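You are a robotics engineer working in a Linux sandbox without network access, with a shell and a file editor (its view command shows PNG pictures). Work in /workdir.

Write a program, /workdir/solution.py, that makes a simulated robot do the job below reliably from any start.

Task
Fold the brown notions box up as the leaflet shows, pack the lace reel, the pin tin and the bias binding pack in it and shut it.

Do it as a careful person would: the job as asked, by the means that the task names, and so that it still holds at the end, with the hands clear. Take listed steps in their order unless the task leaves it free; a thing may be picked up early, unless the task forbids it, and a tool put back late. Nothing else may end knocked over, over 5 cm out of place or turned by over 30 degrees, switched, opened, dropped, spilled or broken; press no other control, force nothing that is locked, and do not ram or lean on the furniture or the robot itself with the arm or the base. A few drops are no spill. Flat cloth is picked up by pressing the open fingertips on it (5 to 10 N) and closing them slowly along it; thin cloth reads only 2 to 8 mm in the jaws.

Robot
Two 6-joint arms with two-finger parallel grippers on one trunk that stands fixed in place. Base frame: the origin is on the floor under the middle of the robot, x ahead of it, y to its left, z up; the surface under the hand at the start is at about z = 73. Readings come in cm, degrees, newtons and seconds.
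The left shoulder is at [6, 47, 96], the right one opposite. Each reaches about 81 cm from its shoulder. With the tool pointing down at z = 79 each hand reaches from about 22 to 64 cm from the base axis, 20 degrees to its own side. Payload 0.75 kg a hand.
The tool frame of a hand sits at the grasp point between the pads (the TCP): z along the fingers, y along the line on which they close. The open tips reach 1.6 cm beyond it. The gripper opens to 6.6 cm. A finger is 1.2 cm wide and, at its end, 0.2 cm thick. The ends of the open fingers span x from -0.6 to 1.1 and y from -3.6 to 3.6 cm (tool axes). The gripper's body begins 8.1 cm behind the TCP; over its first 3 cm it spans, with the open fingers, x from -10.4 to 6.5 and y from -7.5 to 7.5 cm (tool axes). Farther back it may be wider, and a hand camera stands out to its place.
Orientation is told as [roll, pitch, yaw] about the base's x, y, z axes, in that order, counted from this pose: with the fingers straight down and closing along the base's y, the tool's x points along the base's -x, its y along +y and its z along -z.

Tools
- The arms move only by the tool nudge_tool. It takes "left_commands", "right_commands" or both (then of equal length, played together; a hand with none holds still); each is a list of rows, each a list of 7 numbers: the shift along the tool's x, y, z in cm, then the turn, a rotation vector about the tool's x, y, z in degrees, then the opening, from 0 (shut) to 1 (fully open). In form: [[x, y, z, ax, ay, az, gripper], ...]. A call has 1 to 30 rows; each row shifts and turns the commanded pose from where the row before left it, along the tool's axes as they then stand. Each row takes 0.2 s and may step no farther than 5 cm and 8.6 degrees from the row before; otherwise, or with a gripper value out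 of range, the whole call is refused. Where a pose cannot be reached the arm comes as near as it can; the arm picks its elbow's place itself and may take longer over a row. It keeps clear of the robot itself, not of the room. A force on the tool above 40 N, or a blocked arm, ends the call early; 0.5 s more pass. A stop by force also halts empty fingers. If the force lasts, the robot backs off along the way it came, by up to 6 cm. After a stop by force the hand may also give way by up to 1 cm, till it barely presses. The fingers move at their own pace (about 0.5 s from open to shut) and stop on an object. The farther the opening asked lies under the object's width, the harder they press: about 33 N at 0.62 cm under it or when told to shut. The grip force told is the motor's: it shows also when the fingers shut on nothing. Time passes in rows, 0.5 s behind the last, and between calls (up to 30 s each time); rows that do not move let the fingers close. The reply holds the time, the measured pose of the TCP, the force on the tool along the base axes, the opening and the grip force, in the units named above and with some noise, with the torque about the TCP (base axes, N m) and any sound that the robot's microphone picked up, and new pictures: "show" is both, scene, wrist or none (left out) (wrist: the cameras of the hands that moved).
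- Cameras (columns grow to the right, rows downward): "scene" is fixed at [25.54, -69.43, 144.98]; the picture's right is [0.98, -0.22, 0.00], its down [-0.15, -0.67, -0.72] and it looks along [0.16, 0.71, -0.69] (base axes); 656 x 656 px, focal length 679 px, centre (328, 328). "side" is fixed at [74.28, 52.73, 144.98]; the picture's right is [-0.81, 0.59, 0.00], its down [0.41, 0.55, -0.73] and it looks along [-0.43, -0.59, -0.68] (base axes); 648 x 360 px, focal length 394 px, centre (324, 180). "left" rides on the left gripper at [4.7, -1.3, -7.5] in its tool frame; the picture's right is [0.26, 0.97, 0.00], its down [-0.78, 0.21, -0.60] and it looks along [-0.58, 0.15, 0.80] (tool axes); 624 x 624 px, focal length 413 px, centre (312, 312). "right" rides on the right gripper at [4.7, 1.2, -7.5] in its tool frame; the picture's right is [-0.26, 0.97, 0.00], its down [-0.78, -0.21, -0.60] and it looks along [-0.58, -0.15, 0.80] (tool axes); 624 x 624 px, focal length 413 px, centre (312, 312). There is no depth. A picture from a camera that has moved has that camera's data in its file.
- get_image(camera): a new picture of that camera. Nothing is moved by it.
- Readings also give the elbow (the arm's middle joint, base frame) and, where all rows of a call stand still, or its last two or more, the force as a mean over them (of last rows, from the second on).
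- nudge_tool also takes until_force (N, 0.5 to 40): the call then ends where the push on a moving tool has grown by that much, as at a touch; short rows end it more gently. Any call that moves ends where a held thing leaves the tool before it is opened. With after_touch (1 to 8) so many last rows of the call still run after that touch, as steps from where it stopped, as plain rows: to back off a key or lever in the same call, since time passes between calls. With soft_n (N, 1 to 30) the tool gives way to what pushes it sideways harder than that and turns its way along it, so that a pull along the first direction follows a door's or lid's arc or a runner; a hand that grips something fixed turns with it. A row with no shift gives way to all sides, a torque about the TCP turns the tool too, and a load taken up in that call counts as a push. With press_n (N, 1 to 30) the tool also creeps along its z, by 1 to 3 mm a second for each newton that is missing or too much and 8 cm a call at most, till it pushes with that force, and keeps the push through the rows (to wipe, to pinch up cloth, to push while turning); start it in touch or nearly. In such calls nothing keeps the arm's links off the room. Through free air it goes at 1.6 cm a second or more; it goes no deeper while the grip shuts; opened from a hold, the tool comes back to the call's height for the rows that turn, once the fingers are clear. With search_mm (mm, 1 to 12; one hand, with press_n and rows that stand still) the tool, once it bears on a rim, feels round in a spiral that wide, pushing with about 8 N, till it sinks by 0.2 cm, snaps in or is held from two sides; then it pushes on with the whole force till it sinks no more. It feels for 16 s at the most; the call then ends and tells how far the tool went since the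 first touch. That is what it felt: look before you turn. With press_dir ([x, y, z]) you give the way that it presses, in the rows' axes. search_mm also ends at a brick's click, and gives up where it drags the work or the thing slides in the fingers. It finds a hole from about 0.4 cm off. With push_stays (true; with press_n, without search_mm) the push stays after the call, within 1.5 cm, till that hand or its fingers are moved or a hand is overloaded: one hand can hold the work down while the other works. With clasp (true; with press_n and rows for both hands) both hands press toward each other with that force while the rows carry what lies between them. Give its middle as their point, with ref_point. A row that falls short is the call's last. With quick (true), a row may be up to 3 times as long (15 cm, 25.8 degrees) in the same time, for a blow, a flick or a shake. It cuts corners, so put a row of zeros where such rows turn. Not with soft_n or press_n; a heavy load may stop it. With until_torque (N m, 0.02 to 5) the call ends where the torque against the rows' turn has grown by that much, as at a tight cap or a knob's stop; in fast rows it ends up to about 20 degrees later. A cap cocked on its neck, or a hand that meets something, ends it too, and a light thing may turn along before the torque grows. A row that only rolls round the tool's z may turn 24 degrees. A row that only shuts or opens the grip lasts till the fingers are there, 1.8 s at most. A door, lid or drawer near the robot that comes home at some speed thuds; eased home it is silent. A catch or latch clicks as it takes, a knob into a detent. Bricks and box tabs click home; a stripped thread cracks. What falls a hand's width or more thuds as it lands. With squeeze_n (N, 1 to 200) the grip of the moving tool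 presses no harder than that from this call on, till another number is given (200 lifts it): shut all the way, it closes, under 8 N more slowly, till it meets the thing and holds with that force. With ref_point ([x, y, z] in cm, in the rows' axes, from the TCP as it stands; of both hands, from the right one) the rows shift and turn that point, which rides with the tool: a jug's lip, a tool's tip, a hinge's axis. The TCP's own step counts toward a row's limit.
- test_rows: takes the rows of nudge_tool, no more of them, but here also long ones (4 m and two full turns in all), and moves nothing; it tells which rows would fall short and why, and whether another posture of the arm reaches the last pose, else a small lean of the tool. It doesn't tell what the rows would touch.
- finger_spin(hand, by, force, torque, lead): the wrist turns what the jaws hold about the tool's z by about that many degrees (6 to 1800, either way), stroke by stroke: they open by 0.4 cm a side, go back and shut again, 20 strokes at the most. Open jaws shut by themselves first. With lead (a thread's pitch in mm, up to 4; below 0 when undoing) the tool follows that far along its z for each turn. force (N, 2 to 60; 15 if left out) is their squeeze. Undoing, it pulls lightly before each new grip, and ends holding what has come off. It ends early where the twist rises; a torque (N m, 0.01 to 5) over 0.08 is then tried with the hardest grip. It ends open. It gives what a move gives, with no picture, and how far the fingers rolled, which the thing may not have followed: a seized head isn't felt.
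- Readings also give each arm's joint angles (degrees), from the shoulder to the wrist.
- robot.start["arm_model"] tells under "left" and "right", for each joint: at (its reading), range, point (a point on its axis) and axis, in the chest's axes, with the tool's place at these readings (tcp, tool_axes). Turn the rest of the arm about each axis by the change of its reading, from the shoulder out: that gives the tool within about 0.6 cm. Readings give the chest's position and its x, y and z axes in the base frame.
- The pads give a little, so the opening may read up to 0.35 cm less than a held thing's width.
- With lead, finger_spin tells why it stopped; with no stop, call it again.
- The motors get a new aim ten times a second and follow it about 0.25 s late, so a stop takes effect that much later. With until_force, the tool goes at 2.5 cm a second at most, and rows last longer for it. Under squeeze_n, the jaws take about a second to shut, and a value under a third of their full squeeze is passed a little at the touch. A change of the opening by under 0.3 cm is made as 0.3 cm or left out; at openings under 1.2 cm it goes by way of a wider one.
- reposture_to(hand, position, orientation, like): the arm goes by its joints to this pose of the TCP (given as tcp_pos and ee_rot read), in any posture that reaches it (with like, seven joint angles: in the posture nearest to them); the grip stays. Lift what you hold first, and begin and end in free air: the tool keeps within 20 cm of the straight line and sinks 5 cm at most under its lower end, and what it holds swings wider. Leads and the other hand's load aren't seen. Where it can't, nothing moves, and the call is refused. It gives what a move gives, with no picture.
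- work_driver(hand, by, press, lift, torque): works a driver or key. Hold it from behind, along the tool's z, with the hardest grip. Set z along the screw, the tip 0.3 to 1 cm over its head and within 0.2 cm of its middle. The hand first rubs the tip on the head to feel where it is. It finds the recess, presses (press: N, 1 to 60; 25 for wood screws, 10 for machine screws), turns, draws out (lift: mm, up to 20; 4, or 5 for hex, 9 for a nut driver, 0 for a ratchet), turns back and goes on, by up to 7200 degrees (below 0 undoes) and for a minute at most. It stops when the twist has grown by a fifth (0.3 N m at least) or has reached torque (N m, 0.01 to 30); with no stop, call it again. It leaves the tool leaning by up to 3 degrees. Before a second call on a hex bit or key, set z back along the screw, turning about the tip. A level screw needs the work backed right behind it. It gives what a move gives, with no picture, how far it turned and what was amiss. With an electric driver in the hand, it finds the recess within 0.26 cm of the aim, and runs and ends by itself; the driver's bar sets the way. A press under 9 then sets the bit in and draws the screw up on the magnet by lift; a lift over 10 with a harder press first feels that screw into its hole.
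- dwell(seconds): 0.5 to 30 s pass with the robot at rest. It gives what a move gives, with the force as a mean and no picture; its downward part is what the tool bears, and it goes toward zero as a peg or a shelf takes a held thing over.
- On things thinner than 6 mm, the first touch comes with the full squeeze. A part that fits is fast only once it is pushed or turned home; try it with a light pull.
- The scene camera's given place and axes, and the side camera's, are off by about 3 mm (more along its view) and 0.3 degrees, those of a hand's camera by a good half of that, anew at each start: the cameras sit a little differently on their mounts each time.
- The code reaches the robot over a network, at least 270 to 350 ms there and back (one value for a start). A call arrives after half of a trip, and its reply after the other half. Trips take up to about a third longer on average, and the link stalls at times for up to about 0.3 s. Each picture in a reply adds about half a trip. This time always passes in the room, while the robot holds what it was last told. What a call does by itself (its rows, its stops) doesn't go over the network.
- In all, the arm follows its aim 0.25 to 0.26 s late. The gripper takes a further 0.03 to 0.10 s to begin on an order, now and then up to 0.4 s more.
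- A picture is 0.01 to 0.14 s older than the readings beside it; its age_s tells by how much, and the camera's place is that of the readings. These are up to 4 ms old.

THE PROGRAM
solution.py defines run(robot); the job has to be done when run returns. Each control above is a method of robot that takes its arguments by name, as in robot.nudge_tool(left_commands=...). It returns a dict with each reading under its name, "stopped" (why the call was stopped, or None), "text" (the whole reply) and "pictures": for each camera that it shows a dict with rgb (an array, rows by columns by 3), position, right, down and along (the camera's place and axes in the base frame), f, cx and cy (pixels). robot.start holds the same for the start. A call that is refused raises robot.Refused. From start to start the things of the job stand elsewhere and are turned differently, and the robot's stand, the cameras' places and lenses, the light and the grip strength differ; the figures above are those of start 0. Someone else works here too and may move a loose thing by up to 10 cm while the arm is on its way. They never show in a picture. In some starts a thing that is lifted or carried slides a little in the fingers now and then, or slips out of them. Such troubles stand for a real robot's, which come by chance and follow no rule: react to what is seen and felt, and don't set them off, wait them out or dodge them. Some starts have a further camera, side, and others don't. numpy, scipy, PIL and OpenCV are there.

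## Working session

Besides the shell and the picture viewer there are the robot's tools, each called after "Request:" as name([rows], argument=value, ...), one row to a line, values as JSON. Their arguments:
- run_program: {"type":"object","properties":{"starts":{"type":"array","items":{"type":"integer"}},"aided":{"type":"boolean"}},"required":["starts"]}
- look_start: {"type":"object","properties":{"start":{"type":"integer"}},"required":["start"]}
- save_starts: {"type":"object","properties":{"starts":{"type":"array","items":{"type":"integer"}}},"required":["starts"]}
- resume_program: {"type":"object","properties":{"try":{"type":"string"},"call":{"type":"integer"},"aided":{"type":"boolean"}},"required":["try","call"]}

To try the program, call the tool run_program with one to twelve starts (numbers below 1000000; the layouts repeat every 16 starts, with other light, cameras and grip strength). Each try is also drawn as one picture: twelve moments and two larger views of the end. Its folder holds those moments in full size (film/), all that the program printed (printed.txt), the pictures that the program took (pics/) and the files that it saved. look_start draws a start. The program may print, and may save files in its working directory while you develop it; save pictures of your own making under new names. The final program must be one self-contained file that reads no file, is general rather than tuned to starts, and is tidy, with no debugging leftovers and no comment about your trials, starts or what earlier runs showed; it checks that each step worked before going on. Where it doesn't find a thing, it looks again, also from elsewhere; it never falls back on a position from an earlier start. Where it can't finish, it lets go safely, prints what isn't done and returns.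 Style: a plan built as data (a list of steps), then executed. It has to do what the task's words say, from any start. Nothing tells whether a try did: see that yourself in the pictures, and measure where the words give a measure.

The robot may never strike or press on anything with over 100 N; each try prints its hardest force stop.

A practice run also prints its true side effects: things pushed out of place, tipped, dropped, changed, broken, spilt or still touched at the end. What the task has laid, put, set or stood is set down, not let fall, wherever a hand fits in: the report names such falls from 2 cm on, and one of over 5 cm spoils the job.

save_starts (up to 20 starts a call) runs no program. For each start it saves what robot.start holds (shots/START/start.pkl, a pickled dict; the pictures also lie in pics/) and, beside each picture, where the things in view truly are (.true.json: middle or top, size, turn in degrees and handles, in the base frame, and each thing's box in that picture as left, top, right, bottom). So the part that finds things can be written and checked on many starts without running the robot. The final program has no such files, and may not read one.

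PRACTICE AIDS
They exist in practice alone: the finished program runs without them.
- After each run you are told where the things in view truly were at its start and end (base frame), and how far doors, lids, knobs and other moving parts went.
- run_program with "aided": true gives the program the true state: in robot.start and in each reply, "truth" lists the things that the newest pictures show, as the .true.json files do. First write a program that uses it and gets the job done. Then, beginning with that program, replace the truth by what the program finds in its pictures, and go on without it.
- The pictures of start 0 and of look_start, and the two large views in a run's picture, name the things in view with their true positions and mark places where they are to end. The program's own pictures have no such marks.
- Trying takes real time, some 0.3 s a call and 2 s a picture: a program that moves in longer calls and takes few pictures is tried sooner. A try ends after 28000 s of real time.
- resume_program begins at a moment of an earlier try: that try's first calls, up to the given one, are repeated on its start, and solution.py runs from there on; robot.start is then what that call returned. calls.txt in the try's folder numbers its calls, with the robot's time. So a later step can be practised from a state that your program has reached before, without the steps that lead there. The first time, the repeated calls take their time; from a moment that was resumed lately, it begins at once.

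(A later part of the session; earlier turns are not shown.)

```bash
cd /workdir; cat src/00_head.py src/10_arm.py src/20_box.py
```

```text
"""Fold the notions box, pack the lace reel, the pin tin and the bias binding pack, and shut it.

The job is the list PLAN at the end of the file. Every step looks at the box with a hand camera,
acts, looks again to check the result, and is repeated if the check fails.

Units are cm, degrees and newtons. The box has its own frame: u across, v from the front wall
toward the lid, z up from the middle of the floor card. Points of a panel are given as they lie in
the flat blank.
"""
import itertools
from collections import namedtuple
from contextlib import suppress
from functools import cached_property, partial

import cv2
import numpy as np
from scipy.spatial import cKDTree
from scipy.spatial.transform import Rotation


class Trouble(Exception):
    """A step did not come out as it should."""


# ---------------------------------------------------------------------------------- geometry

X, Y, UP = np.eye(3)
TABLE = 73.0


def unit(vector):
    return np.asarray(vector, float) / np.linalg.norm(vector)


def cos(angle):
    return np.cos(np.radians(angle))


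def sin(angle):
    return np.sin(np.radians(angle))


def atan(y, x):
    return np.degrees(np.arctan2(y, x))


def wrap(angle):
    return (angle + 180) % 360 - 180


def turn(vector):
    """The rotation matrix of a rotation vector."""
    return cv2.Rodrigues(np.radians(np.asarray(vector, float)))[0]


def turn_of(matrix):
    """The rotation vector of a rotation matrix."""
    return Rotation.from_matrix(matrix).as_rotvec(degrees=True)


def heading(angle):
    return np.array([cos(angle), sin(angle), 0.0])


def grid(*axes):
    """All combinations of the given values, one to a row."""
    return np.stack(np.meshgrid(*axes, indexing="ij"), -1).reshape(-1, len(axes))


def span(half, step):
    """Values from -half to half, zero among them."""
    count = int(half / step)
    return np.arange(-count, count + 1) * step


def outside(corners, points):
    """How far points lie outside the convex hull of the corners, seen from above."""
    hull = cv2.convexHull(np.float32([corner[:2] for corner in corners]))
    return -np.array([cv2.pointPolygonTest(hull, (float(point[0]), float(point[1])), True) for point in points])


# ---------------------------------------------------------------------------------- the arms

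TIP = 1.6  # from the TCP to the fingertips
OPEN = 6.6
ROWS = 30  # to a call
TOOL = 19.97  # from the wrist to the TCP
UPPER_ARM = np.array([5.955, 0, 30])
FOREARM = 30.0
LOWEST = np.array([-175, -104, 20, -175, -105, -175])
HIGHEST = np.array([175, 70, 178, 175, 126, 175])
GIVE = np.array([0.87, 0.26, 0.2, 0.69, 0.33, 8.0])  # degrees that each joint yields to a N m
ERROR_SPREAD = np.r_[[1.5] * 6, [0.2] * 3]  # of the joints' zeros and of the camera's turn on its mount
FINGERS_DOWN = np.diag([-1.0, 1.0, -1.0])
HAND_CORNERS = np.vstack([grid((-3, 3), (-7.7, 7.7), (-7.7, -10.2)), grid((6.6,), (-2.6, 2.6), (-7.4, -9.7)),
                          grid((-11.7,), (-2.3, 2.3), (-9.7, -14.2))])
BODY = 15.0, 83.0  # how far forward and up the robot's platform goes


class Aim(namedtuple("Aim", "position axes width load")):
    """A true pose for the tool, an opening, and the force and torque that the tool will meet there."""

    def shifted(self, shift):
        return self._replace(position=self.position + shift)

    def raised(self, height):
        return self.shifted(height * UP).free()

    def opened(self, width):
        return self._replace(width=width)

    def free(self):
        return self._replace(load=np.zeros(6))

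    def against(self, force, point=None):
        lever = TIP * self.axes[:, 2] if point is None else point - self.position
        return self._replace(load=np.r_[force, np.cross(lever, force)])


def clears_body(aim):
    corners = aim.position + HAND_CORNERS @ aim.axes.T
    return np.linalg.norm(np.maximum(corners[:, ::2] - BODY, 0), axis=1).min() > 2.8


def tool_axes(pointing, closing):
    pointing = unit(pointing)
    closing = unit(closing - pointing * (closing @ pointing))
    return np.column_stack([np.cross(closing, pointing), closing, pointing])


def fingertip(point, axes, width=0.0, finger=0, corner=0.0, force=(0, 0, 0)):
    """The aim that brings one fingertip (finger -1 or 1), or the middle between both, to a point."""
    position = point - axes @ [corner, finger * width / 2, TIP]
    return Aim(position, axes, width, None).against(np.asarray(force, float), point)


def low_corner(axes, down=-UP):
    """Where along the tool's x a fingertip first touches a surface that lies in the given direction."""
    return 0.6 * np.clip(axes[:, 0] @ down / 0.05, -1, 1)


class Arm:
    """Kinematics and motion of one arm. Its joints are soft and their zeros are off, so every command
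    is corrected for the calibrated zeros, for gravity, for friction and for the expected load."""

    def __init__(self, link, name, side):
        self.link, self.name, self.side = link, name, side
        model = link.readings["arm_model"][name]
        self.shoulder = np.round(link.readings["chest position"], 1) + model["point"][1]
        self.signs = np.array([-side, 1, 1, -side, 1, -side])
        self.errors, self.camera_shift = np.zeros(9), np.zeros(3)
        self.opening = min(self.width, OPEN)
        self.steady = self.stale = False
        self.adopt()

    def reading(self, name):
        return self.link.readings[f"{self.name}_{name}"]

    @property
    def width(self):
        return self.reading("width")

    def read_pose(self):
        axes = Rotation.from_euler("xyz", self.reading("ee_rot"), degrees=True).as_matrix() @ FINGERS_DOWN
        return np.array(self.reading("tcp_pos")), axes

    def adopt(self):
        """Take the present pose as the target."""
        self.target, self.friction, self.load = self.joints(), np.zeros(6), np.zeros(6)
        self.note_stop()

    def note_stop(self):
        """After a stop the robot commands the pose that keeps the arm where it is."""
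        joints = self.joints()
        self.command, self.drifted = self.forward(joints - self.sag(joints)), True

    def chain(self, joints):
        waist = turn(UP * joints[0])
        upper = waist @ turn(Y * joints[1])
        elbow = self.shoulder + upper @ UPPER_ARM
        fore = upper @ turn(Y * joints[2])
        wrist = elbow + FOREARM * fore[:, 2]
        rolled = fore @ turn(UP * joints[3])
        tool = rolled @ turn(Y * joints[4]) @ turn(UP * joints[5])
        pivots = np.array([self.shoulder, self.shoulder, elbow, elbow, wrist, wrist])
        axes = np.array([UP, waist[:, 1], waist[:, 1], fore[:, 2], rolled[:, 1], tool[:, 2]])
        return wrist + TOOL * tool[:, 2], tool, pivots, axes

    def forward(self, joints):
        return self.chain(joints)[:2]

    def jacobian(self, joints):
        position, _, pivots, axes = self.chain(joints)
        return np.vstack([np.cross(axes, position - pivots).T, axes.T])

    def stretch(self, aim):
        return np.linalg.norm(aim.position - TOOL * aim.axes[:, 2] - self.shoulder)

    def inverse(self, position, axes, near=None):
        """True joint angles for a pose, or None where it is out of reach."""
        wrist = position - TOOL * axes[:, 2] - self.shoulder
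        upper, offset = np.linalg.norm(UPPER_ARM), atan(UPPER_ARM[0], UPPER_ARM[2])
        bend = (wrist @ wrist - upper ** 2 - FOREARM ** 2) / (2 * upper * FOREARM)
        if abs(bend) > 1:
            return None
        bend = np.degrees(np.arccos(bend))
        waist = atan(wrist[1], wrist[0])
        lift = atan(np.hypot(*wrist[:2]), wrist[2]) - atan(FOREARM * sin(bend), upper + FOREARM * cos(bend)) - offset
        rest = (turn(UP * waist) @ turn(Y * (lift + bend + offset))).T @ axes
        joints = np.array([waist, lift, bend + offset, atan(rest[1, 2], rest[0, 2]),
                           atan(np.hypot(rest[0, 2], rest[1, 2]), rest[2, 2]), atan(rest[2, 1], -rest[2, 0])])
        flipped = wrap(joints * [1, 1, 1, 1, -1, 1] + [0, 0, 0, 180, 0, 180])
        if near is not None and np.abs(flipped - near).sum() < np.abs(joints - near).sum():
            joints = flipped
        return joints if (joints > LOWEST + 1).all() and (joints < HIGHEST - 1).all() else None

    def reaches(self, aims, stretch=57.5, twist=120):
        """Whether the arm can pass through these aims with some play left in every joint."""
        path = [self.inverse(aim.position, aim.axes) for aim in aims]
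        if any(joints is None for joints in path) or max(map(self.stretch, aims)) > stretch \
                or not all(map(clears_body, aims)):
            return False
        path = np.array(path)
        return bool((path[:, 3:] > [-twist, 12, -170]).all() and (path[:, 3:] < [twist, 120, 170]).all()
                    and (np.abs(np.diff(path, axis=0)) < 120).all())

    def joints(self):
        """The joint readings, sharpened by the finer reading of the tool's pose."""
        joints = np.array(self.reading("joint angles"), float)[[0, 1, 3, 4, 5, 6]] * self.signs
        position, axes = self.forward(joints)
        read_position, read_axes = self.read_pose()
        slope = np.vstack([self.jacobian(joints) * np.r_[[np.radians(2.5)] * 3, 1, 1, 1][:, None], np.eye(6)])
        misfit = np.r_[2.5 * (read_position - position), turn_of(read_axes @ axes.T), np.zeros(6)]
        return joints + np.linalg.lstsq(slope, misfit, rcond=None)[0]

    def pose(self):
        """Where the tool truly is."""
        return Aim(*self.forward(self.joints() + self.errors[:6]), self.width, np.zeros(6))

    def aim(self):
        """Where the tool is meant to be."""
        return Aim(*self.forward(self.target + self.errors[:6]), self.opening, self.load)

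    def miss(self, way):
        """How far the tool has stayed off its aim in a direction."""
        return (self.pose().position - self.aim().position) @ way

    def solve(self, position, axes, near=None):
        joints = self.inverse(position, axes, None if near is None else near + self.errors[:6])
        if joints is None:
            raise Trouble(f"the {self.name} hand cannot reach {np.round(position)}")
        return joints - self.errors[:6]

    def sag(self, joints):
        """How far the arm's own weight turns each joint."""
        _, tool, pivots, axes = self.chain(joints)
        masses = ((0.8, (pivots[1] + pivots[2]) / 2), (0.7, (pivots[2] + pivots[4]) / 2),
                  (0.9, pivots[4] + 7 * tool[:, 2]))
        shoulder, elbow = (sum(np.cross(centre - pivots[joint], -0.0981 * mass * UP) @ axes[joint]
                               for mass, centre in masses[joint - 1:]) for joint in (1, 2))
        return np.array([0, 0.145 * shoulder, 0.11 * elbow, 0, 0, 0])

    def ordered_pose(self):
        """The pose to command so that the arm comes to rest at its target."""
        sag = self.sag(self.target)
        sticking = self.friction * [0.12, 0.35 + 0.38 * abs(sag[1]), 0.3, 0.15, 0.2, 0.15]
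        yielding = GIVE * (self.jacobian(self.target).T @ self.load) / 100
        return self.forward(self.target - sag + sticking - yielding)

    def advance(self, joints, opening, load):
        if not self.steady:
            self.friction = np.clip(self.friction + (joints - self.target) / 0.12, -1, 1)
        self.target, self.opening, self.load = joints, opening, load
        return (*self.ordered_pose(), opening)

    def row_to(self, position, axes, opening):
        """The row that takes the command to a pose, or as far toward it as a row may go."""
        old_position, old_axes = self.command
        shift, spin = old_axes.T @ (position - old_position), turn_of(old_axes.T @ axes)
        share = 1 / max(1, np.linalg.norm(shift) / 4.9, np.linalg.norm(spin) / 8.5)
        self.command = old_position + old_axes @ shift * share, old_axes @ turn(spin * share)
        return [*map(float, np.r_[shift, spin] * share), float(np.clip(opening / OPEN, 0, 1))]

    def rows_needed(self, aim, step, spin):
        start = self.aim()
        return max(1, np.linalg.norm(aim.position - start.position) / step,
                   np.linalg.norm(turn_of(start.axes.T @ aim.axes)) / spin,
                   np.linalg.norm((aim.load - start.load)[:3]) / 5)

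    def glide(self, aim, count):
        """Commands for a straight move to an aim."""
        start = self.aim()
        spin = turn_of(start.axes.T @ aim.axes)
        return [self.advance(self.solve(start.position + share * (aim.position - start.position),
                                        start.axes @ turn(share * spin), self.target),
                             aim.width, start.load + share * (aim.load - start.load))
                for share in np.arange(1, count + 1) / count]

    def go(self, *aims, **options):
        return self.link.move({self: aims}, **options)

    def press(self, force, *aims, way=-UP, push_stays=True, **options):
        """Go through the aims while the tool bears with a force."""
        direction = [float(x) for x in aims[len(aims) // 2].axes.T @ way]
        self.drifted = True
        return self.go(*aims, press_n=float(force), press_dir=direction, push_stays=push_stays, **options)

    def bear_down(self, pressing, force):
        """Press harder step by step, until the reading shows a force on top of the joints' friction.
        pressing gives the aim for a load. Gives the load that it took."""
        for load in np.linspace(0.6, 1, 4) * force:
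            self.go(pressing(load * UP), step=1)
            if self.reading("ft_force")[2] > force + 9:
                break
        return load

    def home_in(self, aim):
        """Go to an aim and make up for what the readings show to be missing sideways. Gives that correction."""
        shift = np.zeros(3)
        for _ in range(4):
            self.go(*[aim.shifted(shift)] * 2, step=1)
            miss = (aim.position - self.pose().position) * [1, 1, 0]
            if np.linalg.norm(miss) < 0.12:
                break
            shift = shift + 0.8 * miss
        return shift

    def brace(self, way):
        """From now on, allow for the joints' friction as for a motion in this direction."""
        self.friction, self.steady = np.sign(np.linalg.solve(self.jacobian(self.target), np.r_[way, 0, 0, 0])), True
        self.friction[[0, 3, 5]] = 0

    def settle(self):
        """Set the command afresh, in free air, after it has crept or been reset."""
        self.steady, self.load, self.friction = False, np.zeros(6), np.sign(self.target - self.joints())
        position, axes = self.ordered_pose()
        angles = Rotation.from_matrix(axes @ FINGERS_DOWN).as_euler("xyz", degrees=True)
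        self.link.call("reposture_to", hand=self.name, position=position.tolist(), orientation=angles.tolist(),
                       like=np.insert(self.target * self.signs, 2, 0).tolist())
        self.command, self.drifted = (position, axes), False

    def rise(self, height):
        """Lift the fingertips straight up to a height."""
        aim = self.aim()
        self.steady = False
        lift = height - (aim.position + TIP * aim.axes[:, 2])[2]
        if lift > 0.3:
            self.go(aim.free(), self.within_reach(aim.raised(lift)), step=3)
        if self.drifted:
            self.settle()

    def within_reach(self, aim):
        """The aim, drawn in toward the shoulder as far as the arm needs."""
        inward = unit((self.shoulder - aim.position) * [1, 1, 0])
        while self.stretch(aim) > 59.3 and (self.shoulder - aim.position) @ inward > 10:
            aim = aim.shifted(0.5 * inward)
        return aim

    def travel(self, aim, height=82.0, **options):
        """Rise, swing over by the joints with the fingertips above a height, and come down to the aim."""
        self.rise(height)
        above = self.within_reach(aim.raised(max(0, height - (aim.position + TIP * aim.axes[:, 2])[2])))
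        start, goal = self.target, self.solve(above.position, above.axes)
        count = int(max(self.rows_needed(above, 4, 7), np.abs(goal - start).max() / 6)) + 1
        path = []
        for share in np.arange(1, count + 1) / count:
            position, axes = self.forward(start + share * (goal - start) + self.errors[:6])
            lack = max(0, height - (position + TIP * axes[:, 2])[2])
            path.append(self.within_reach(Aim(position + lack * UP, axes, aim.width, np.zeros(6))))
        if np.linalg.norm(above.position - aim.position) > 0.01:
            path.append(aim.free())
        self.go(*path, step=4.5, spin=8, **options)

    def picture(self):
        return View(self.link.call("get_image", camera=self.name)["pictures"][self.name], self)


class Link:
    """The robot with its two arms and its latest readings."""

    def __init__(self, robot):
        self.robot, self.readings, self.sounds = robot, dict(robot.start), ""
        self.arms = [Arm(self, "left", 1), Arm(self, "right", -1)]

    def call(self, control, **arguments):
        try:
            reply = getattr(self.robot, control)(**arguments)
        except self.robot.Refused as refusal:
            for arm in self.arms:
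                arm.drifted = True
            raise Trouble(f"{control} was refused: {refusal}") from refusal
        self.readings.update(reply)
        self.sounds += reply.get("heard") or ""
        return reply

    def fixed_views(self):
        names = [name for name in self.robot.start["pictures"] if name not in ("left", "right")]
        return [View(self.call("get_image", camera=name)["pictures"][name]) for name in names]

    def move(self, ways, step=2.5, spin=5.0, **options):
        """Take one or both arms through their aims, in step with each other."""
        commands = {arm: [] for arm in ways}
        try:
            for index in range(max(map(len, ways.values()))):
                aims = {arm: way[min(index, len(way) - 1)] for arm, way in ways.items()}
                count = int(np.ceil(max(arm.rows_needed(aim, step, spin) for arm, aim in aims.items()) - 1e-3))
                for arm, aim in aims.items():
                    commands[arm] += arm.glide(aim, count)
        except Trouble:
            for arm in ways:
                arm.target, arm.load, arm.drifted = arm.joints(), np.zeros(6), True
            raise
        done, total = 0, len(next(iter(commands.values())))
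        while done < total:
            self.restore([arm for arm in self.arms if arm not in ways])
            reply = self.call("nudge_tool", **options, **{
                f"{arm.name}_commands": [arm.row_to(*command) for command in planned[done:done + ROWS]]
                for arm, planned in commands.items()})
            stopped = reply["stopped"] or ""
            if stopped:
                for arm in self.arms:
                    arm.note_stop()
                    arm.stale = arm not in ways
            if "left the tool" in stopped:
                done += int(stopped.split("row ")[1].split()[0])
            elif stopped or "out of reach" in reply["text"]:
                for arm in ways:
                    arm.adopt()
                raise Trouble(stopped or "an arm fell short of its aim")
            else:
                done += ROWS

    def restore(self, arms):
        """A stop resets both commands; give an idle arm its own back, so that it goes on holding."""
        for arm in arms:
            if arm.stale:
                arm.stale = False
                command = (*arm.ordered_pose(), arm.opening)
                self.call("nudge_tool", **{f"{arm.name}_commands": [arm.row_to(*command) for _ in range(2)]})


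# ---------------------------------------------------------------------------------- the box

SKIN = 0.15  # half the thickness of the card
TABS = 3.1, 6.4  # where the inner wall's tabs and the floor's slots begin and end, to either side

Panel = namedtuple("Panel", "parent hinge outward length outline")


def blank_panels():
    """The panels of the blank. Each outline runs anticlockwise and begins with the hinge."""
    middle = {
        "floor": (None, 0, 0, [(8.65, -6.9), (8.65, 6.9)]),
        "front wall": ("floor", -6.9, -1, [(8.74, -6.9), (8.74, -11.7)]),
        "wall top": ("front wall", -11.7, -1, [(8.37, -11.7), (8.37, -12.41)]),
        "inner wall": ("wall top", -12.41, -1, [(8.33, -12.41), (8.12, -17.0)]),
        "back wall": ("floor", 6.9, 1, [(8.65, 6.9), (8.65, 11.7)]),
        "lid": ("back wall", 11.7, 1, [(8.2, 11.7), (8.2, 24.5)]),
        "flap": ("lid", 24.5, 1, [(7.7, 24.5), (6.6, 28.45)]),
    }
    paired = {
        "side": ("floor", (8.65, 0), (1, 0), 4.8, [(8.65, 6.57), (8.65, -6.57), (13.45, -6.57), (13.45, 6.57)]),
        "front ear": ("side", (8.65, -6.57), (0, -1), 6.0,
                      [(13.28, -6.57), (8.95, -6.57), (8.95, -12.55), (12.28, -12.55), (13.28, -10.5)]),
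        "back ear": ("side", (8.65, 6.57), (0, 1), 5.4,
                     [(8.95, 6.57), (13.28, 6.57), (13.28, 10.1), (12.28, 12.0), (8.95, 12.0)]),
        "wing": ("lid", (8.2, 19.3), (1, 0), 4.0,
                 [(8.2, 23.7), (8.2, 12.1), (9.3, 12.5), (10.4, 13.4), (11.4, 14.8), (12.2, 16.5), (12.2, 22.2)]),
    }
    panels = {}
    for name, (parent, v, way, (near, far)) in middle.items():
        outline = np.array([(-near[0], near[1]), near, far, (-far[0], far[1])])
        if way < 0:
            outline = outline * [-1, 1]
        panels[name] = Panel(parent, v * Y, way * Y, abs(far[1] - near[1]), outline)
    for (name, (parent, hinge, outward, length, outline)), (word, way) in itertools.product(
            paired.items(), (("left", -1), ("right", 1))):
        outline = np.array(outline) * [way, 1]
        if way < 0:
            outline = np.roll(outline[::-1], 2, 0)
        panels[f"{word} {name}"] = Panel(parent if parent in middle else f"{word} {parent}",
                                         np.array([way * hinge[0], hinge[1], 0]),
                                         np.array([way * outward[0], outward[1], 0]), length, outline)
    return panels


PANELS = blank_panels()
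NAMES = list(PANELS)


class Box:
    """The place of the box (x, y, yaw) and the angle of each crease, 0 when flat."""

    def __init__(self, place, angles=None):
        self.place = np.array(place, float)
        self.angles = {name: 0.0 for name in PANELS} | (angles or {})
        self.frames = {}

    def __getitem__(self, name):
        return self.angles[name]

    def bent(self, angles):
        return Box(self.place, self.angles | angles)

    def moved(self, place):
        return Box(place, self.angles)

    def frame(self, name="floor"):
        """The rotation and shift that take points of the flat blank to where this panel has them."""
        if name not in self.frames:
            parent, hinge, outward, _, _ = PANELS[name]
            if parent is None:
                self.frames[name] = turn(UP * self.place[2]), np.array([*self.place[:2], TABLE + SKIN])
            else:
                axes, origin = self.frame(parent)
                fold = turn(np.array([outward[1], -outward[0], 0]) * self.angles[name])
                self.frames[name] = axes @ fold, origin + axes @ (hinge - fold @ hinge)
        return self.frames[name]

    def point(self, name, u, v, z=0.0):
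        axes, origin = self.frame(name)
        return origin + axes @ [u, v, z]

    def outside(self, name, distance, gap=0.0, along=0.0):
        """The point on a panel's outer face at a distance from its hinge, or a gap off that face."""
        _, hinge, outward, _, _ = PANELS[name]
        return self.point(name, *(hinge + distance * outward + along * np.cross(outward, UP) - (SKIN + gap) * UP))

    def normal(self, name):
        """The way that a panel moves when it is folded further."""
        return self.frame(name)[0][:, 2]

    def hinge(self, name):
        """The middle of a panel's hinge, and the way that the panel points when it is unfolded."""
        parent, hinge, outward, _, _ = PANELS[name]
        return self.point(parent, *hinge), self.frame(parent)[0] @ outward

    @property
    def across(self):
        return heading(self.place[2])

    @property
    def backward(self):
        return heading(self.place[2] + 90)

    def footprint(self):
        """The corners of all panels, seen from above."""
        return np.array([self.point(name, *corner)[:2] for name in PANELS for corner in PANELS[name].outline])


def edge_samples(spacing=0.4):
    """Points along all edges of the card: the panel, the point, the edge's outward normal, and the panel
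    whose crease runs there (the floor's number for a free edge)."""
    rows = []
    for number, (name, panel) in enumerate(PANELS.items()):
        for index, (start, end) in enumerate(zip(panel.outline, np.roll(panel.outline, -1, 0))):
            length, way = np.linalg.norm(end - start), unit(end - start)
            for distance in np.arange(0.3, length - 0.25, spacing):
                point, normal = np.r_[start + distance * way, 0], np.array([way[1], -way[0], 0])
                joined = [k for k, child in enumerate(PANELS.values())
                          if child.parent == name and child.outward @ normal > 0.99]
                crease = number if index == 0 and panel.parent else joined[0] if joined else 0
                if name == "inner wall" and normal[1] < -0.99 and TABS[0] < abs(point[0]) < TABS[1]:
                    point += 0.27 * normal
                rows.append((number, point, normal, crease))
    for way, u, (v, facing) in itertools.product((-1, 1), np.arange(*TABS, spacing), ((-6.0, -1), (-6.45, 1))):
        rows.append((0, np.array([way * u, v, 0]), facing * Y, 0))
    return [np.array(column) for column in zip(*rows)]


EDGE_PANEL, EDGE_POINT, EDGE_NORMAL, EDGE_CREASE = edge_samples()
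```

```bash
cd /workdir; cat src/30_vision.py
```

```text
# ---------------------------------------------------------------------------------- pictures

Camera = namedtuple("Camera", "position axes")
Edges = namedtuple("Edges", "index side pixel normal weight")
DIRECTIONS = 16
FINGER_HULL = [(x, y, TIP - depth) for depth, low, high, back in ((0, -0.5, 0.85, 0.3), (6.7, -2.9, 2.9, 3.0))
               for x in (low, high) for y in (-0.1, back)]


class View:
    """A picture with its camera. For a hand camera the pose follows the arm's calibration."""

    def __init__(self, picture, arm=None):
        self.rgb = np.asarray(picture["rgb"])
        self.focal = picture["f"]
        self.centre = np.array([picture["cx"], picture["cy"]]) - 0.5
        axes = np.column_stack([picture["right"], picture["down"], picture["along"]])
        self.given = Camera(np.array(picture["position"], float), Rotation.from_matrix(axes).as_matrix())
        self.arm = arm
        if arm:
            self.joints, self.width = arm.joints(), arm.width
            self.tool = arm.forward(self.joints)

    def mount(self, shift):
        """A hand camera in the tool's frame."""
        position, axes = self.tool
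        return Camera(axes.T @ (self.given.position - position) + shift, axes.T @ self.given.axes)

    def camera(self, errors=None):
        if not self.arm:
            return self.given
        errors = self.arm.errors if errors is None else errors
        position, axes = self.arm.forward(self.joints + errors[:6])
        mount, turned = self.mount(self.arm.camera_shift), axes @ turn(errors[6:])
        return Camera(position + TIP * axes[:, 2] + turned @ (mount.position - TIP * UP), turned @ mount.axes)

    @cached_property
    def fingers(self):
        """The part of the picture that the hand's own fingers cover."""
        mask = np.zeros(self.rgb.shape[:2], np.uint8)
        for side in (-1, 1) if self.arm else ():
            corners = (np.array(FINGER_HULL) + [0, self.width / 2, 0]) * [1, side, 1]
            pixels = self.project(corners, self.mount(self.arm.camera_shift))
            cv2.fillConvexPoly(mask, cv2.convexHull(np.int32(pixels)), 1)
        return cv2.dilate(mask, np.ones((9, 9), np.uint8))

    def project(self, points, camera):
        local = (points - camera.position) @ camera.axes
        return local[..., :2] / np.maximum(local[..., 2:], 0.3) * self.focal + self.centre

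    def cells(self, pixels):
        """The rows and columns of pixels."""
        height, width = self.rgb.shape[:2]
        column = np.clip(np.rint(pixels[..., 0]), 0, width - 1).astype(int)
        row = np.clip(np.rint(pixels[..., 1]), 0, height - 1).astype(int)
        return row, column

    def shows(self, cells):
        """Which cells lie in the picture and clear of the fingers."""
        (row, column), (height, width) = cells, self.rgb.shape[:2]
        return (column > 3) & (row > 3) & (column < width - 4) & (row < height - 4) & (self.fingers[cells] == 0)

    @cached_property
    def colours(self):
        """Masks for the colours of the table, the card and the three goods."""
        r, g, b = np.moveaxis(cv2.GaussianBlur(self.rgb.astype(np.float32), (0, 0), 1.0), 2, 0)
        table = (g - r > 0.06 * (g + r) + 1) & (g > 0.72 * b)
        glare = np.minimum(np.minimum(r, g), b) > 215
        return {"table": table,
                "card": ((r - b > 0.05 * (r + b) + 2) & (g > 0.62 * r) & (g > b)) | (glare & ~table),
                "red": (r > 1.35 * g + 8) & (r > 1.2 * b) & (b > 0.75 * g),
                "purple": (b > 1.2 * g + 6) & (r > 1.03 * g),
                "pale": ~table & (np.minimum(np.minimum(r, g), b) > 0.7 * np.maximum(r, b)) & (r > 85)}

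    @cached_property
    def contours(self):
        """Edge pixels with their normals, each once for either sense."""
        image = cv2.GaussianBlur(np.sqrt(self.rgb.astype(np.float32)) * 16, (0, 0), 1.1)
        dx, dy = cv2.Sobel(image, cv2.CV_32F, 1, 0), cv2.Sobel(image, cv2.CV_32F, 0, 1)
        strongest = np.argmax(dx * dx + dy * dy, 2)[..., None]
        dx, dy = (np.take_along_axis(d, strongest, 2)[..., 0] for d in (dx, dy))
        found = cv2.Canny(dx.astype(np.int16), dy.astype(np.int16), 18, 36, L2gradient=True)
        row, column = np.nonzero(found)
        normal = np.c_[dx[row, column], dy[row, column]]
        normal /= np.linalg.norm(normal, axis=1)[:, None]
        return np.tile(np.c_[column, row], (2, 1)).astype(float), np.vstack([normal, -normal])

    def outlines(self, mask):
        """The edges that have the given mask on their inner side."""
        pixel, normal = self.contours
        keep = mask[self.cells(pixel - 3 * normal)] & self.shows(self.cells(pixel))
        return Outlines(pixel[keep], normal[keep], mask.shape)

    @cached_property
    def card(self):
        return self.outlines(self.colours["card"])

    @cached_property
    def things(self):
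        return self.outlines(~self.colours["table"])

    @cached_property
    def dark(self):
        """The edges that are darker on their inner side."""
        (pixel, normal), light = self.contours, cv2.GaussianBlur(self.rgb, (0, 0), 1.0).max(2).astype(int)
        keep = light[self.cells(pixel - 3 * normal)] + 8 < light[self.cells(pixel + 3 * normal)]
        return Outlines(pixel[keep], normal[keep], light.shape)

    def sample(self, colour, points):
        """Which points in the room show this colour, and which of them are in view at all."""
        cells = self.cells(self.project(points, self.camera()))
        shown = self.shows(cells)
        return self.colours[colour][cells] & shown, shown


class Outlines:
    """Directed edges of a picture, ready to be searched."""

    def __init__(self, pixel, normal, shape):
        self.pixel, self.normal, self.shape = pixel, normal, shape

    @staticmethod
    def direction(normal):
        return atan(normal[..., 1], normal[..., 0]) * DIRECTIONS / 360

    @cached_property
    def distances(self):
        """For each direction, how far every pixel is from an edge that faces this way."""
        maps = []
        for number in range(DIRECTIONS):
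            near = np.abs(wrap((self.direction(self.normal) - number) * 360 / DIRECTIONS)) < 22
            blank = np.ones(self.shape, np.uint8)
            blank[tuple(self.pixel[near].astype(int).T[::-1])] = 0
            maps.append(cv2.distanceTransform(blank, cv2.DIST_L2, 3).clip(0, 250).astype(np.uint8))
        return np.array(maps)

    def distance(self, cells, normal):
        return self.distances[(np.rint(self.direction(normal)).astype(int) % DIRECTIONS, *cells)].astype(np.float32)

    def nearest(self, pixel, normal, gate):
        """The edge pixels that match the given ones, and which of those have a match."""
        if not len(self.pixel) or not len(pixel):
            return pixel, np.zeros(len(pixel), bool)
        scale = 2 * gate
        tree = cKDTree(np.c_[self.pixel, scale * self.normal])
        distance, index = tree.query(np.c_[pixel, scale * normal], distance_upper_bound=1.2 * gate)
        return self.pixel[np.minimum(index, len(self.pixel) - 1)], np.isfinite(distance)


# ---------------------------------------------------------------------------------- seeing the box

def panel_frames(box):
    frames = [box.frame(name) for name in PANELS]
    return np.array([axes for axes, _ in frames]), np.array([origin for _, origin in frames])


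def edge_points(box, index, side):
    """Where edge samples are in the room, on the panel's inner (side 1) or outer (side -1) face."""
    axes, origin = (part[EDGE_PANEL[index]] for part in panel_frames(box))
    return origin + np.einsum("nij,nj->ni", axes, EDGE_POINT[index] + SKIN * side[:, None] * UP)


def hidden(box, points, owner, eye):
    """Which points lie behind another panel, seen from the eye."""
    covered = np.zeros(len(points), bool)
    for number, (name, panel) in enumerate(PANELS.items()):
        axes, origin = box.frame(name)
        start, ends = (eye - origin) @ axes, (points - origin) @ axes
        through = np.nonzero((ends[:, 2] * np.sign(start[2]) < -0.05) & (owner != number) & ~covered)[0]
        hit = start[:2] + (ends[through, :2] - start[:2]) * (start[2] / (start[2] - ends[through, 2:]))
        sides = np.roll(panel.outline, -1, 0) - panel.outline
        offset = hit[:, None] - panel.outline
        covered[through] = (sides[:, 0] * offset[..., 1] - sides[:, 1] * offset[..., 0] > 0).all(1)
    return covered


def box_edges(box, view, camera, crop=True):
    """The edges of the box that a view should show."""
    folded = np.array([abs(angle) > 40 for angle in box.angles.values()])
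    index = np.nonzero((EDGE_CREASE == 0) | folded[EDGE_CREASE])[0]
    axes = panel_frames(box)[0][EDGE_PANEL[index]]
    face, outward = axes[:, :, 2], np.einsum("nij,nj->ni", axes, EDGE_NORMAL[index])
    sight = camera.position - edge_points(box, index, np.zeros(len(index)))
    sight /= np.linalg.norm(sight, axis=1)[:, None]
    facing, free = (sight * face).sum(1), EDGE_CREASE[index] == 0
    side = np.where(facing > 0, 1.0, -1.0)
    rim = free & ((sight * outward).sum(1) > 0.45)
    index, side, face, outward = (np.concatenate([a, b[rim]]) for a, b in (
        (index, index), (side, -side), (face, face), (outward, outward)))
    weight = np.r_[np.where(free & ~rim, 1.0, 0.4), np.ones(rim.sum())]
    points = edge_points(box, index, side)
    pixel = view.project(points, camera)
    tangent = view.project(points + 0.05 * np.cross(face, outward), camera) - pixel
    length = np.linalg.norm(tangent, axis=1) + 1e-9
    away = view.project(points + 0.05 * (outward + 0.3 * side[:, None] * face), camera) - pixel
    away[:len(rim)] = (view.project(points + 0.05 * outward, camera) - pixel)[:len(rim)]
    normal = tangent[:, ::-1] * [1, -1] / length[:, None]
    normal *= np.where((normal * away).sum(1) < 0, -1, 1)[:, None]
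    keep = ~hidden(box, points, EDGE_PANEL[index], camera.position)
    if crop:
        keep &= view.shows(view.cells(pixel)) & (length > 0.06)
    return Edges(index[keep], side[keep], pixel[keep], normal[keep], weight[keep])


def agreement(view, pixel, normal, weight, blur):
    """How well model edges lie on the card's edges in a view: the gain and the weight that counted."""
    cells, inner = view.cells(pixel), view.cells(pixel - 4 * normal)
    counted = weight * view.shows(cells) * (view.colours["card"][inner] | view.colours["table"][inner])
    return (counted * np.exp(-0.5 * (view.card.distance(cells, normal) / blur) ** 2)).sum(-1), counted.sum(-1)


def box_agreement(box, views, names=NAMES, blur=2.5):
    total = np.zeros(2)
    for view in views:
        edges = box_edges(box, view, view.camera())
        chosen = np.isin(EDGE_PANEL[edges.index], [NAMES.index(name) for name in names])
        total += agreement(view, edges.pixel[chosen], edges.normal[chosen], edges.weight[chosen], blur)
    return total


def search_place(box, views, places, blur):
    """The best of many places for the box as it is folded. The blur is in cm."""
    score = np.zeros(len(places))
    for view in views:
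        camera = view.camera()
        edges = box_edges(box, view, camera, crop=False)
        chosen = np.nonzero(edges.weight == 1)[0]
        chosen = chosen[::len(chosen) // 110 + 1]
        index, side = edges.index[chosen], edges.side[chosen]
        home = box.moved((0, 0, 0))
        points = edge_points(home, index, side)
        outward = np.einsum("nij,nj->ni", panel_frames(home)[0][EDGE_PANEL[index]], EDGE_NORMAL[index])
        tangent = np.cross(panel_frames(home)[0][EDGE_PANEL[index], :, 2] * side[:, None], outward)
        scale = view.focal / np.linalg.norm(box.point("floor", 0, 0) - camera.position)
        for yaw in np.unique(places[:, 2]):
            rows = np.nonzero(places[:, 2] == yaw)[0]
            spot = points @ turn(UP * yaw).T + (places[rows] * [1, 1, 0])[:, None]
            pixel = view.project(spot, camera)
            step = view.project(spot + 0.05 * tangent @ turn(UP * yaw).T, camera) - pixel
            normal = step[..., ::-1] * [-1, 1] / (np.linalg.norm(step, axis=-1, keepdims=True) + 1e-9)
            gain, counted = agreement(view, pixel, normal, 1.0, blur * scale)
            score[rows] += gain - 0.4 * counted
    return box.moved(places[np.argmax(score)])


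def register(views, state, spread, gates, first=0.0):
    """Fit parameters so that the box's edges meet those of the views.

    state maps the parameters to the box and the views' cameras; spread says how far from zero each
    is expected to be. The gates are the pixel distances within which edges are paired, round by round.
    """
    values = np.zeros(len(spread)) + first
    for gate in gates:
        box, cameras = state(values)
        pairs = []
        for view, camera in zip(views, cameras):
            edges = box_edges(box, view, camera)
            target, paired = view.card.nearest(edges.pixel, edges.normal, gate)
            pairs.append(Edges(*(part[paired] for part in edges._replace(pixel=target))))

        def misfit(trial):
            box, cameras = state(trial)
            return np.concatenate([
                ((view.project(edge_points(box, pair.index, pair.side), camera) - pair.pixel) * pair.normal).sum(1)
                for view, camera, pair in zip(views, cameras, pairs)])

        error = misfit(values)
        slope = np.array([misfit(values + 0.01 * step) - error for step in np.diag(spread)]).T / 0.01
        weight = np.concatenate([pair.weight for pair in pairs]) / (1 + (3 * error / gate) ** 2) / (1 + gate)
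        curvature = slope.T @ (weight[:, None] * slope) + np.eye(len(spread))
        values -= spread * np.linalg.solve(curvature, slope.T @ (weight * error) + values / spread)
    return values


def search_angle(box, views, name, low, high):
    """The box with the angle of one crease that suits the views best."""
    def score(angle):
        gain, counted = box_agreement(box.bent({name: angle}), views, blur=4.0)
        return gain - 0.4 * counted - 0.02 * abs(angle - box[name])

    return box.bent({name: max(np.arange(low, high + 1, 3.0), key=score)})


def fit_box(box, views, shift=0.5, bend=1.5, loose=(), gates=(14, 10, 7, 5, 4, 3, 3)):
    """Refine the place of the box and its angles; the loose creases may change more than the rest."""
    cameras = [view.camera() for view in views]
    names = [name for name in NAMES[1:] if name in loose or box[name]] if bend else []

    def state(values):
        return Box(box.place + values[:3], box.angles | {
            name: box[name] + value for name, value in zip(names, values[3:])}), cameras

    spread = np.r_[shift, shift, 3 * shift, [8.0 if name in loose else bend for name in names]]
    return state(register(views, state, spread, gates))[0]


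def find_blank(views):
    """Search the whole table for the flat blank."""
    places = grid(np.arange(28, 60, 1.5), np.arange(-30, 30, 1.5), np.arange(-90, 270, 6.0))
    box = search_place(Box((42, 0, 0)), views, places, 1.3)
    return fit_box(box, views, shift=2.0)
```

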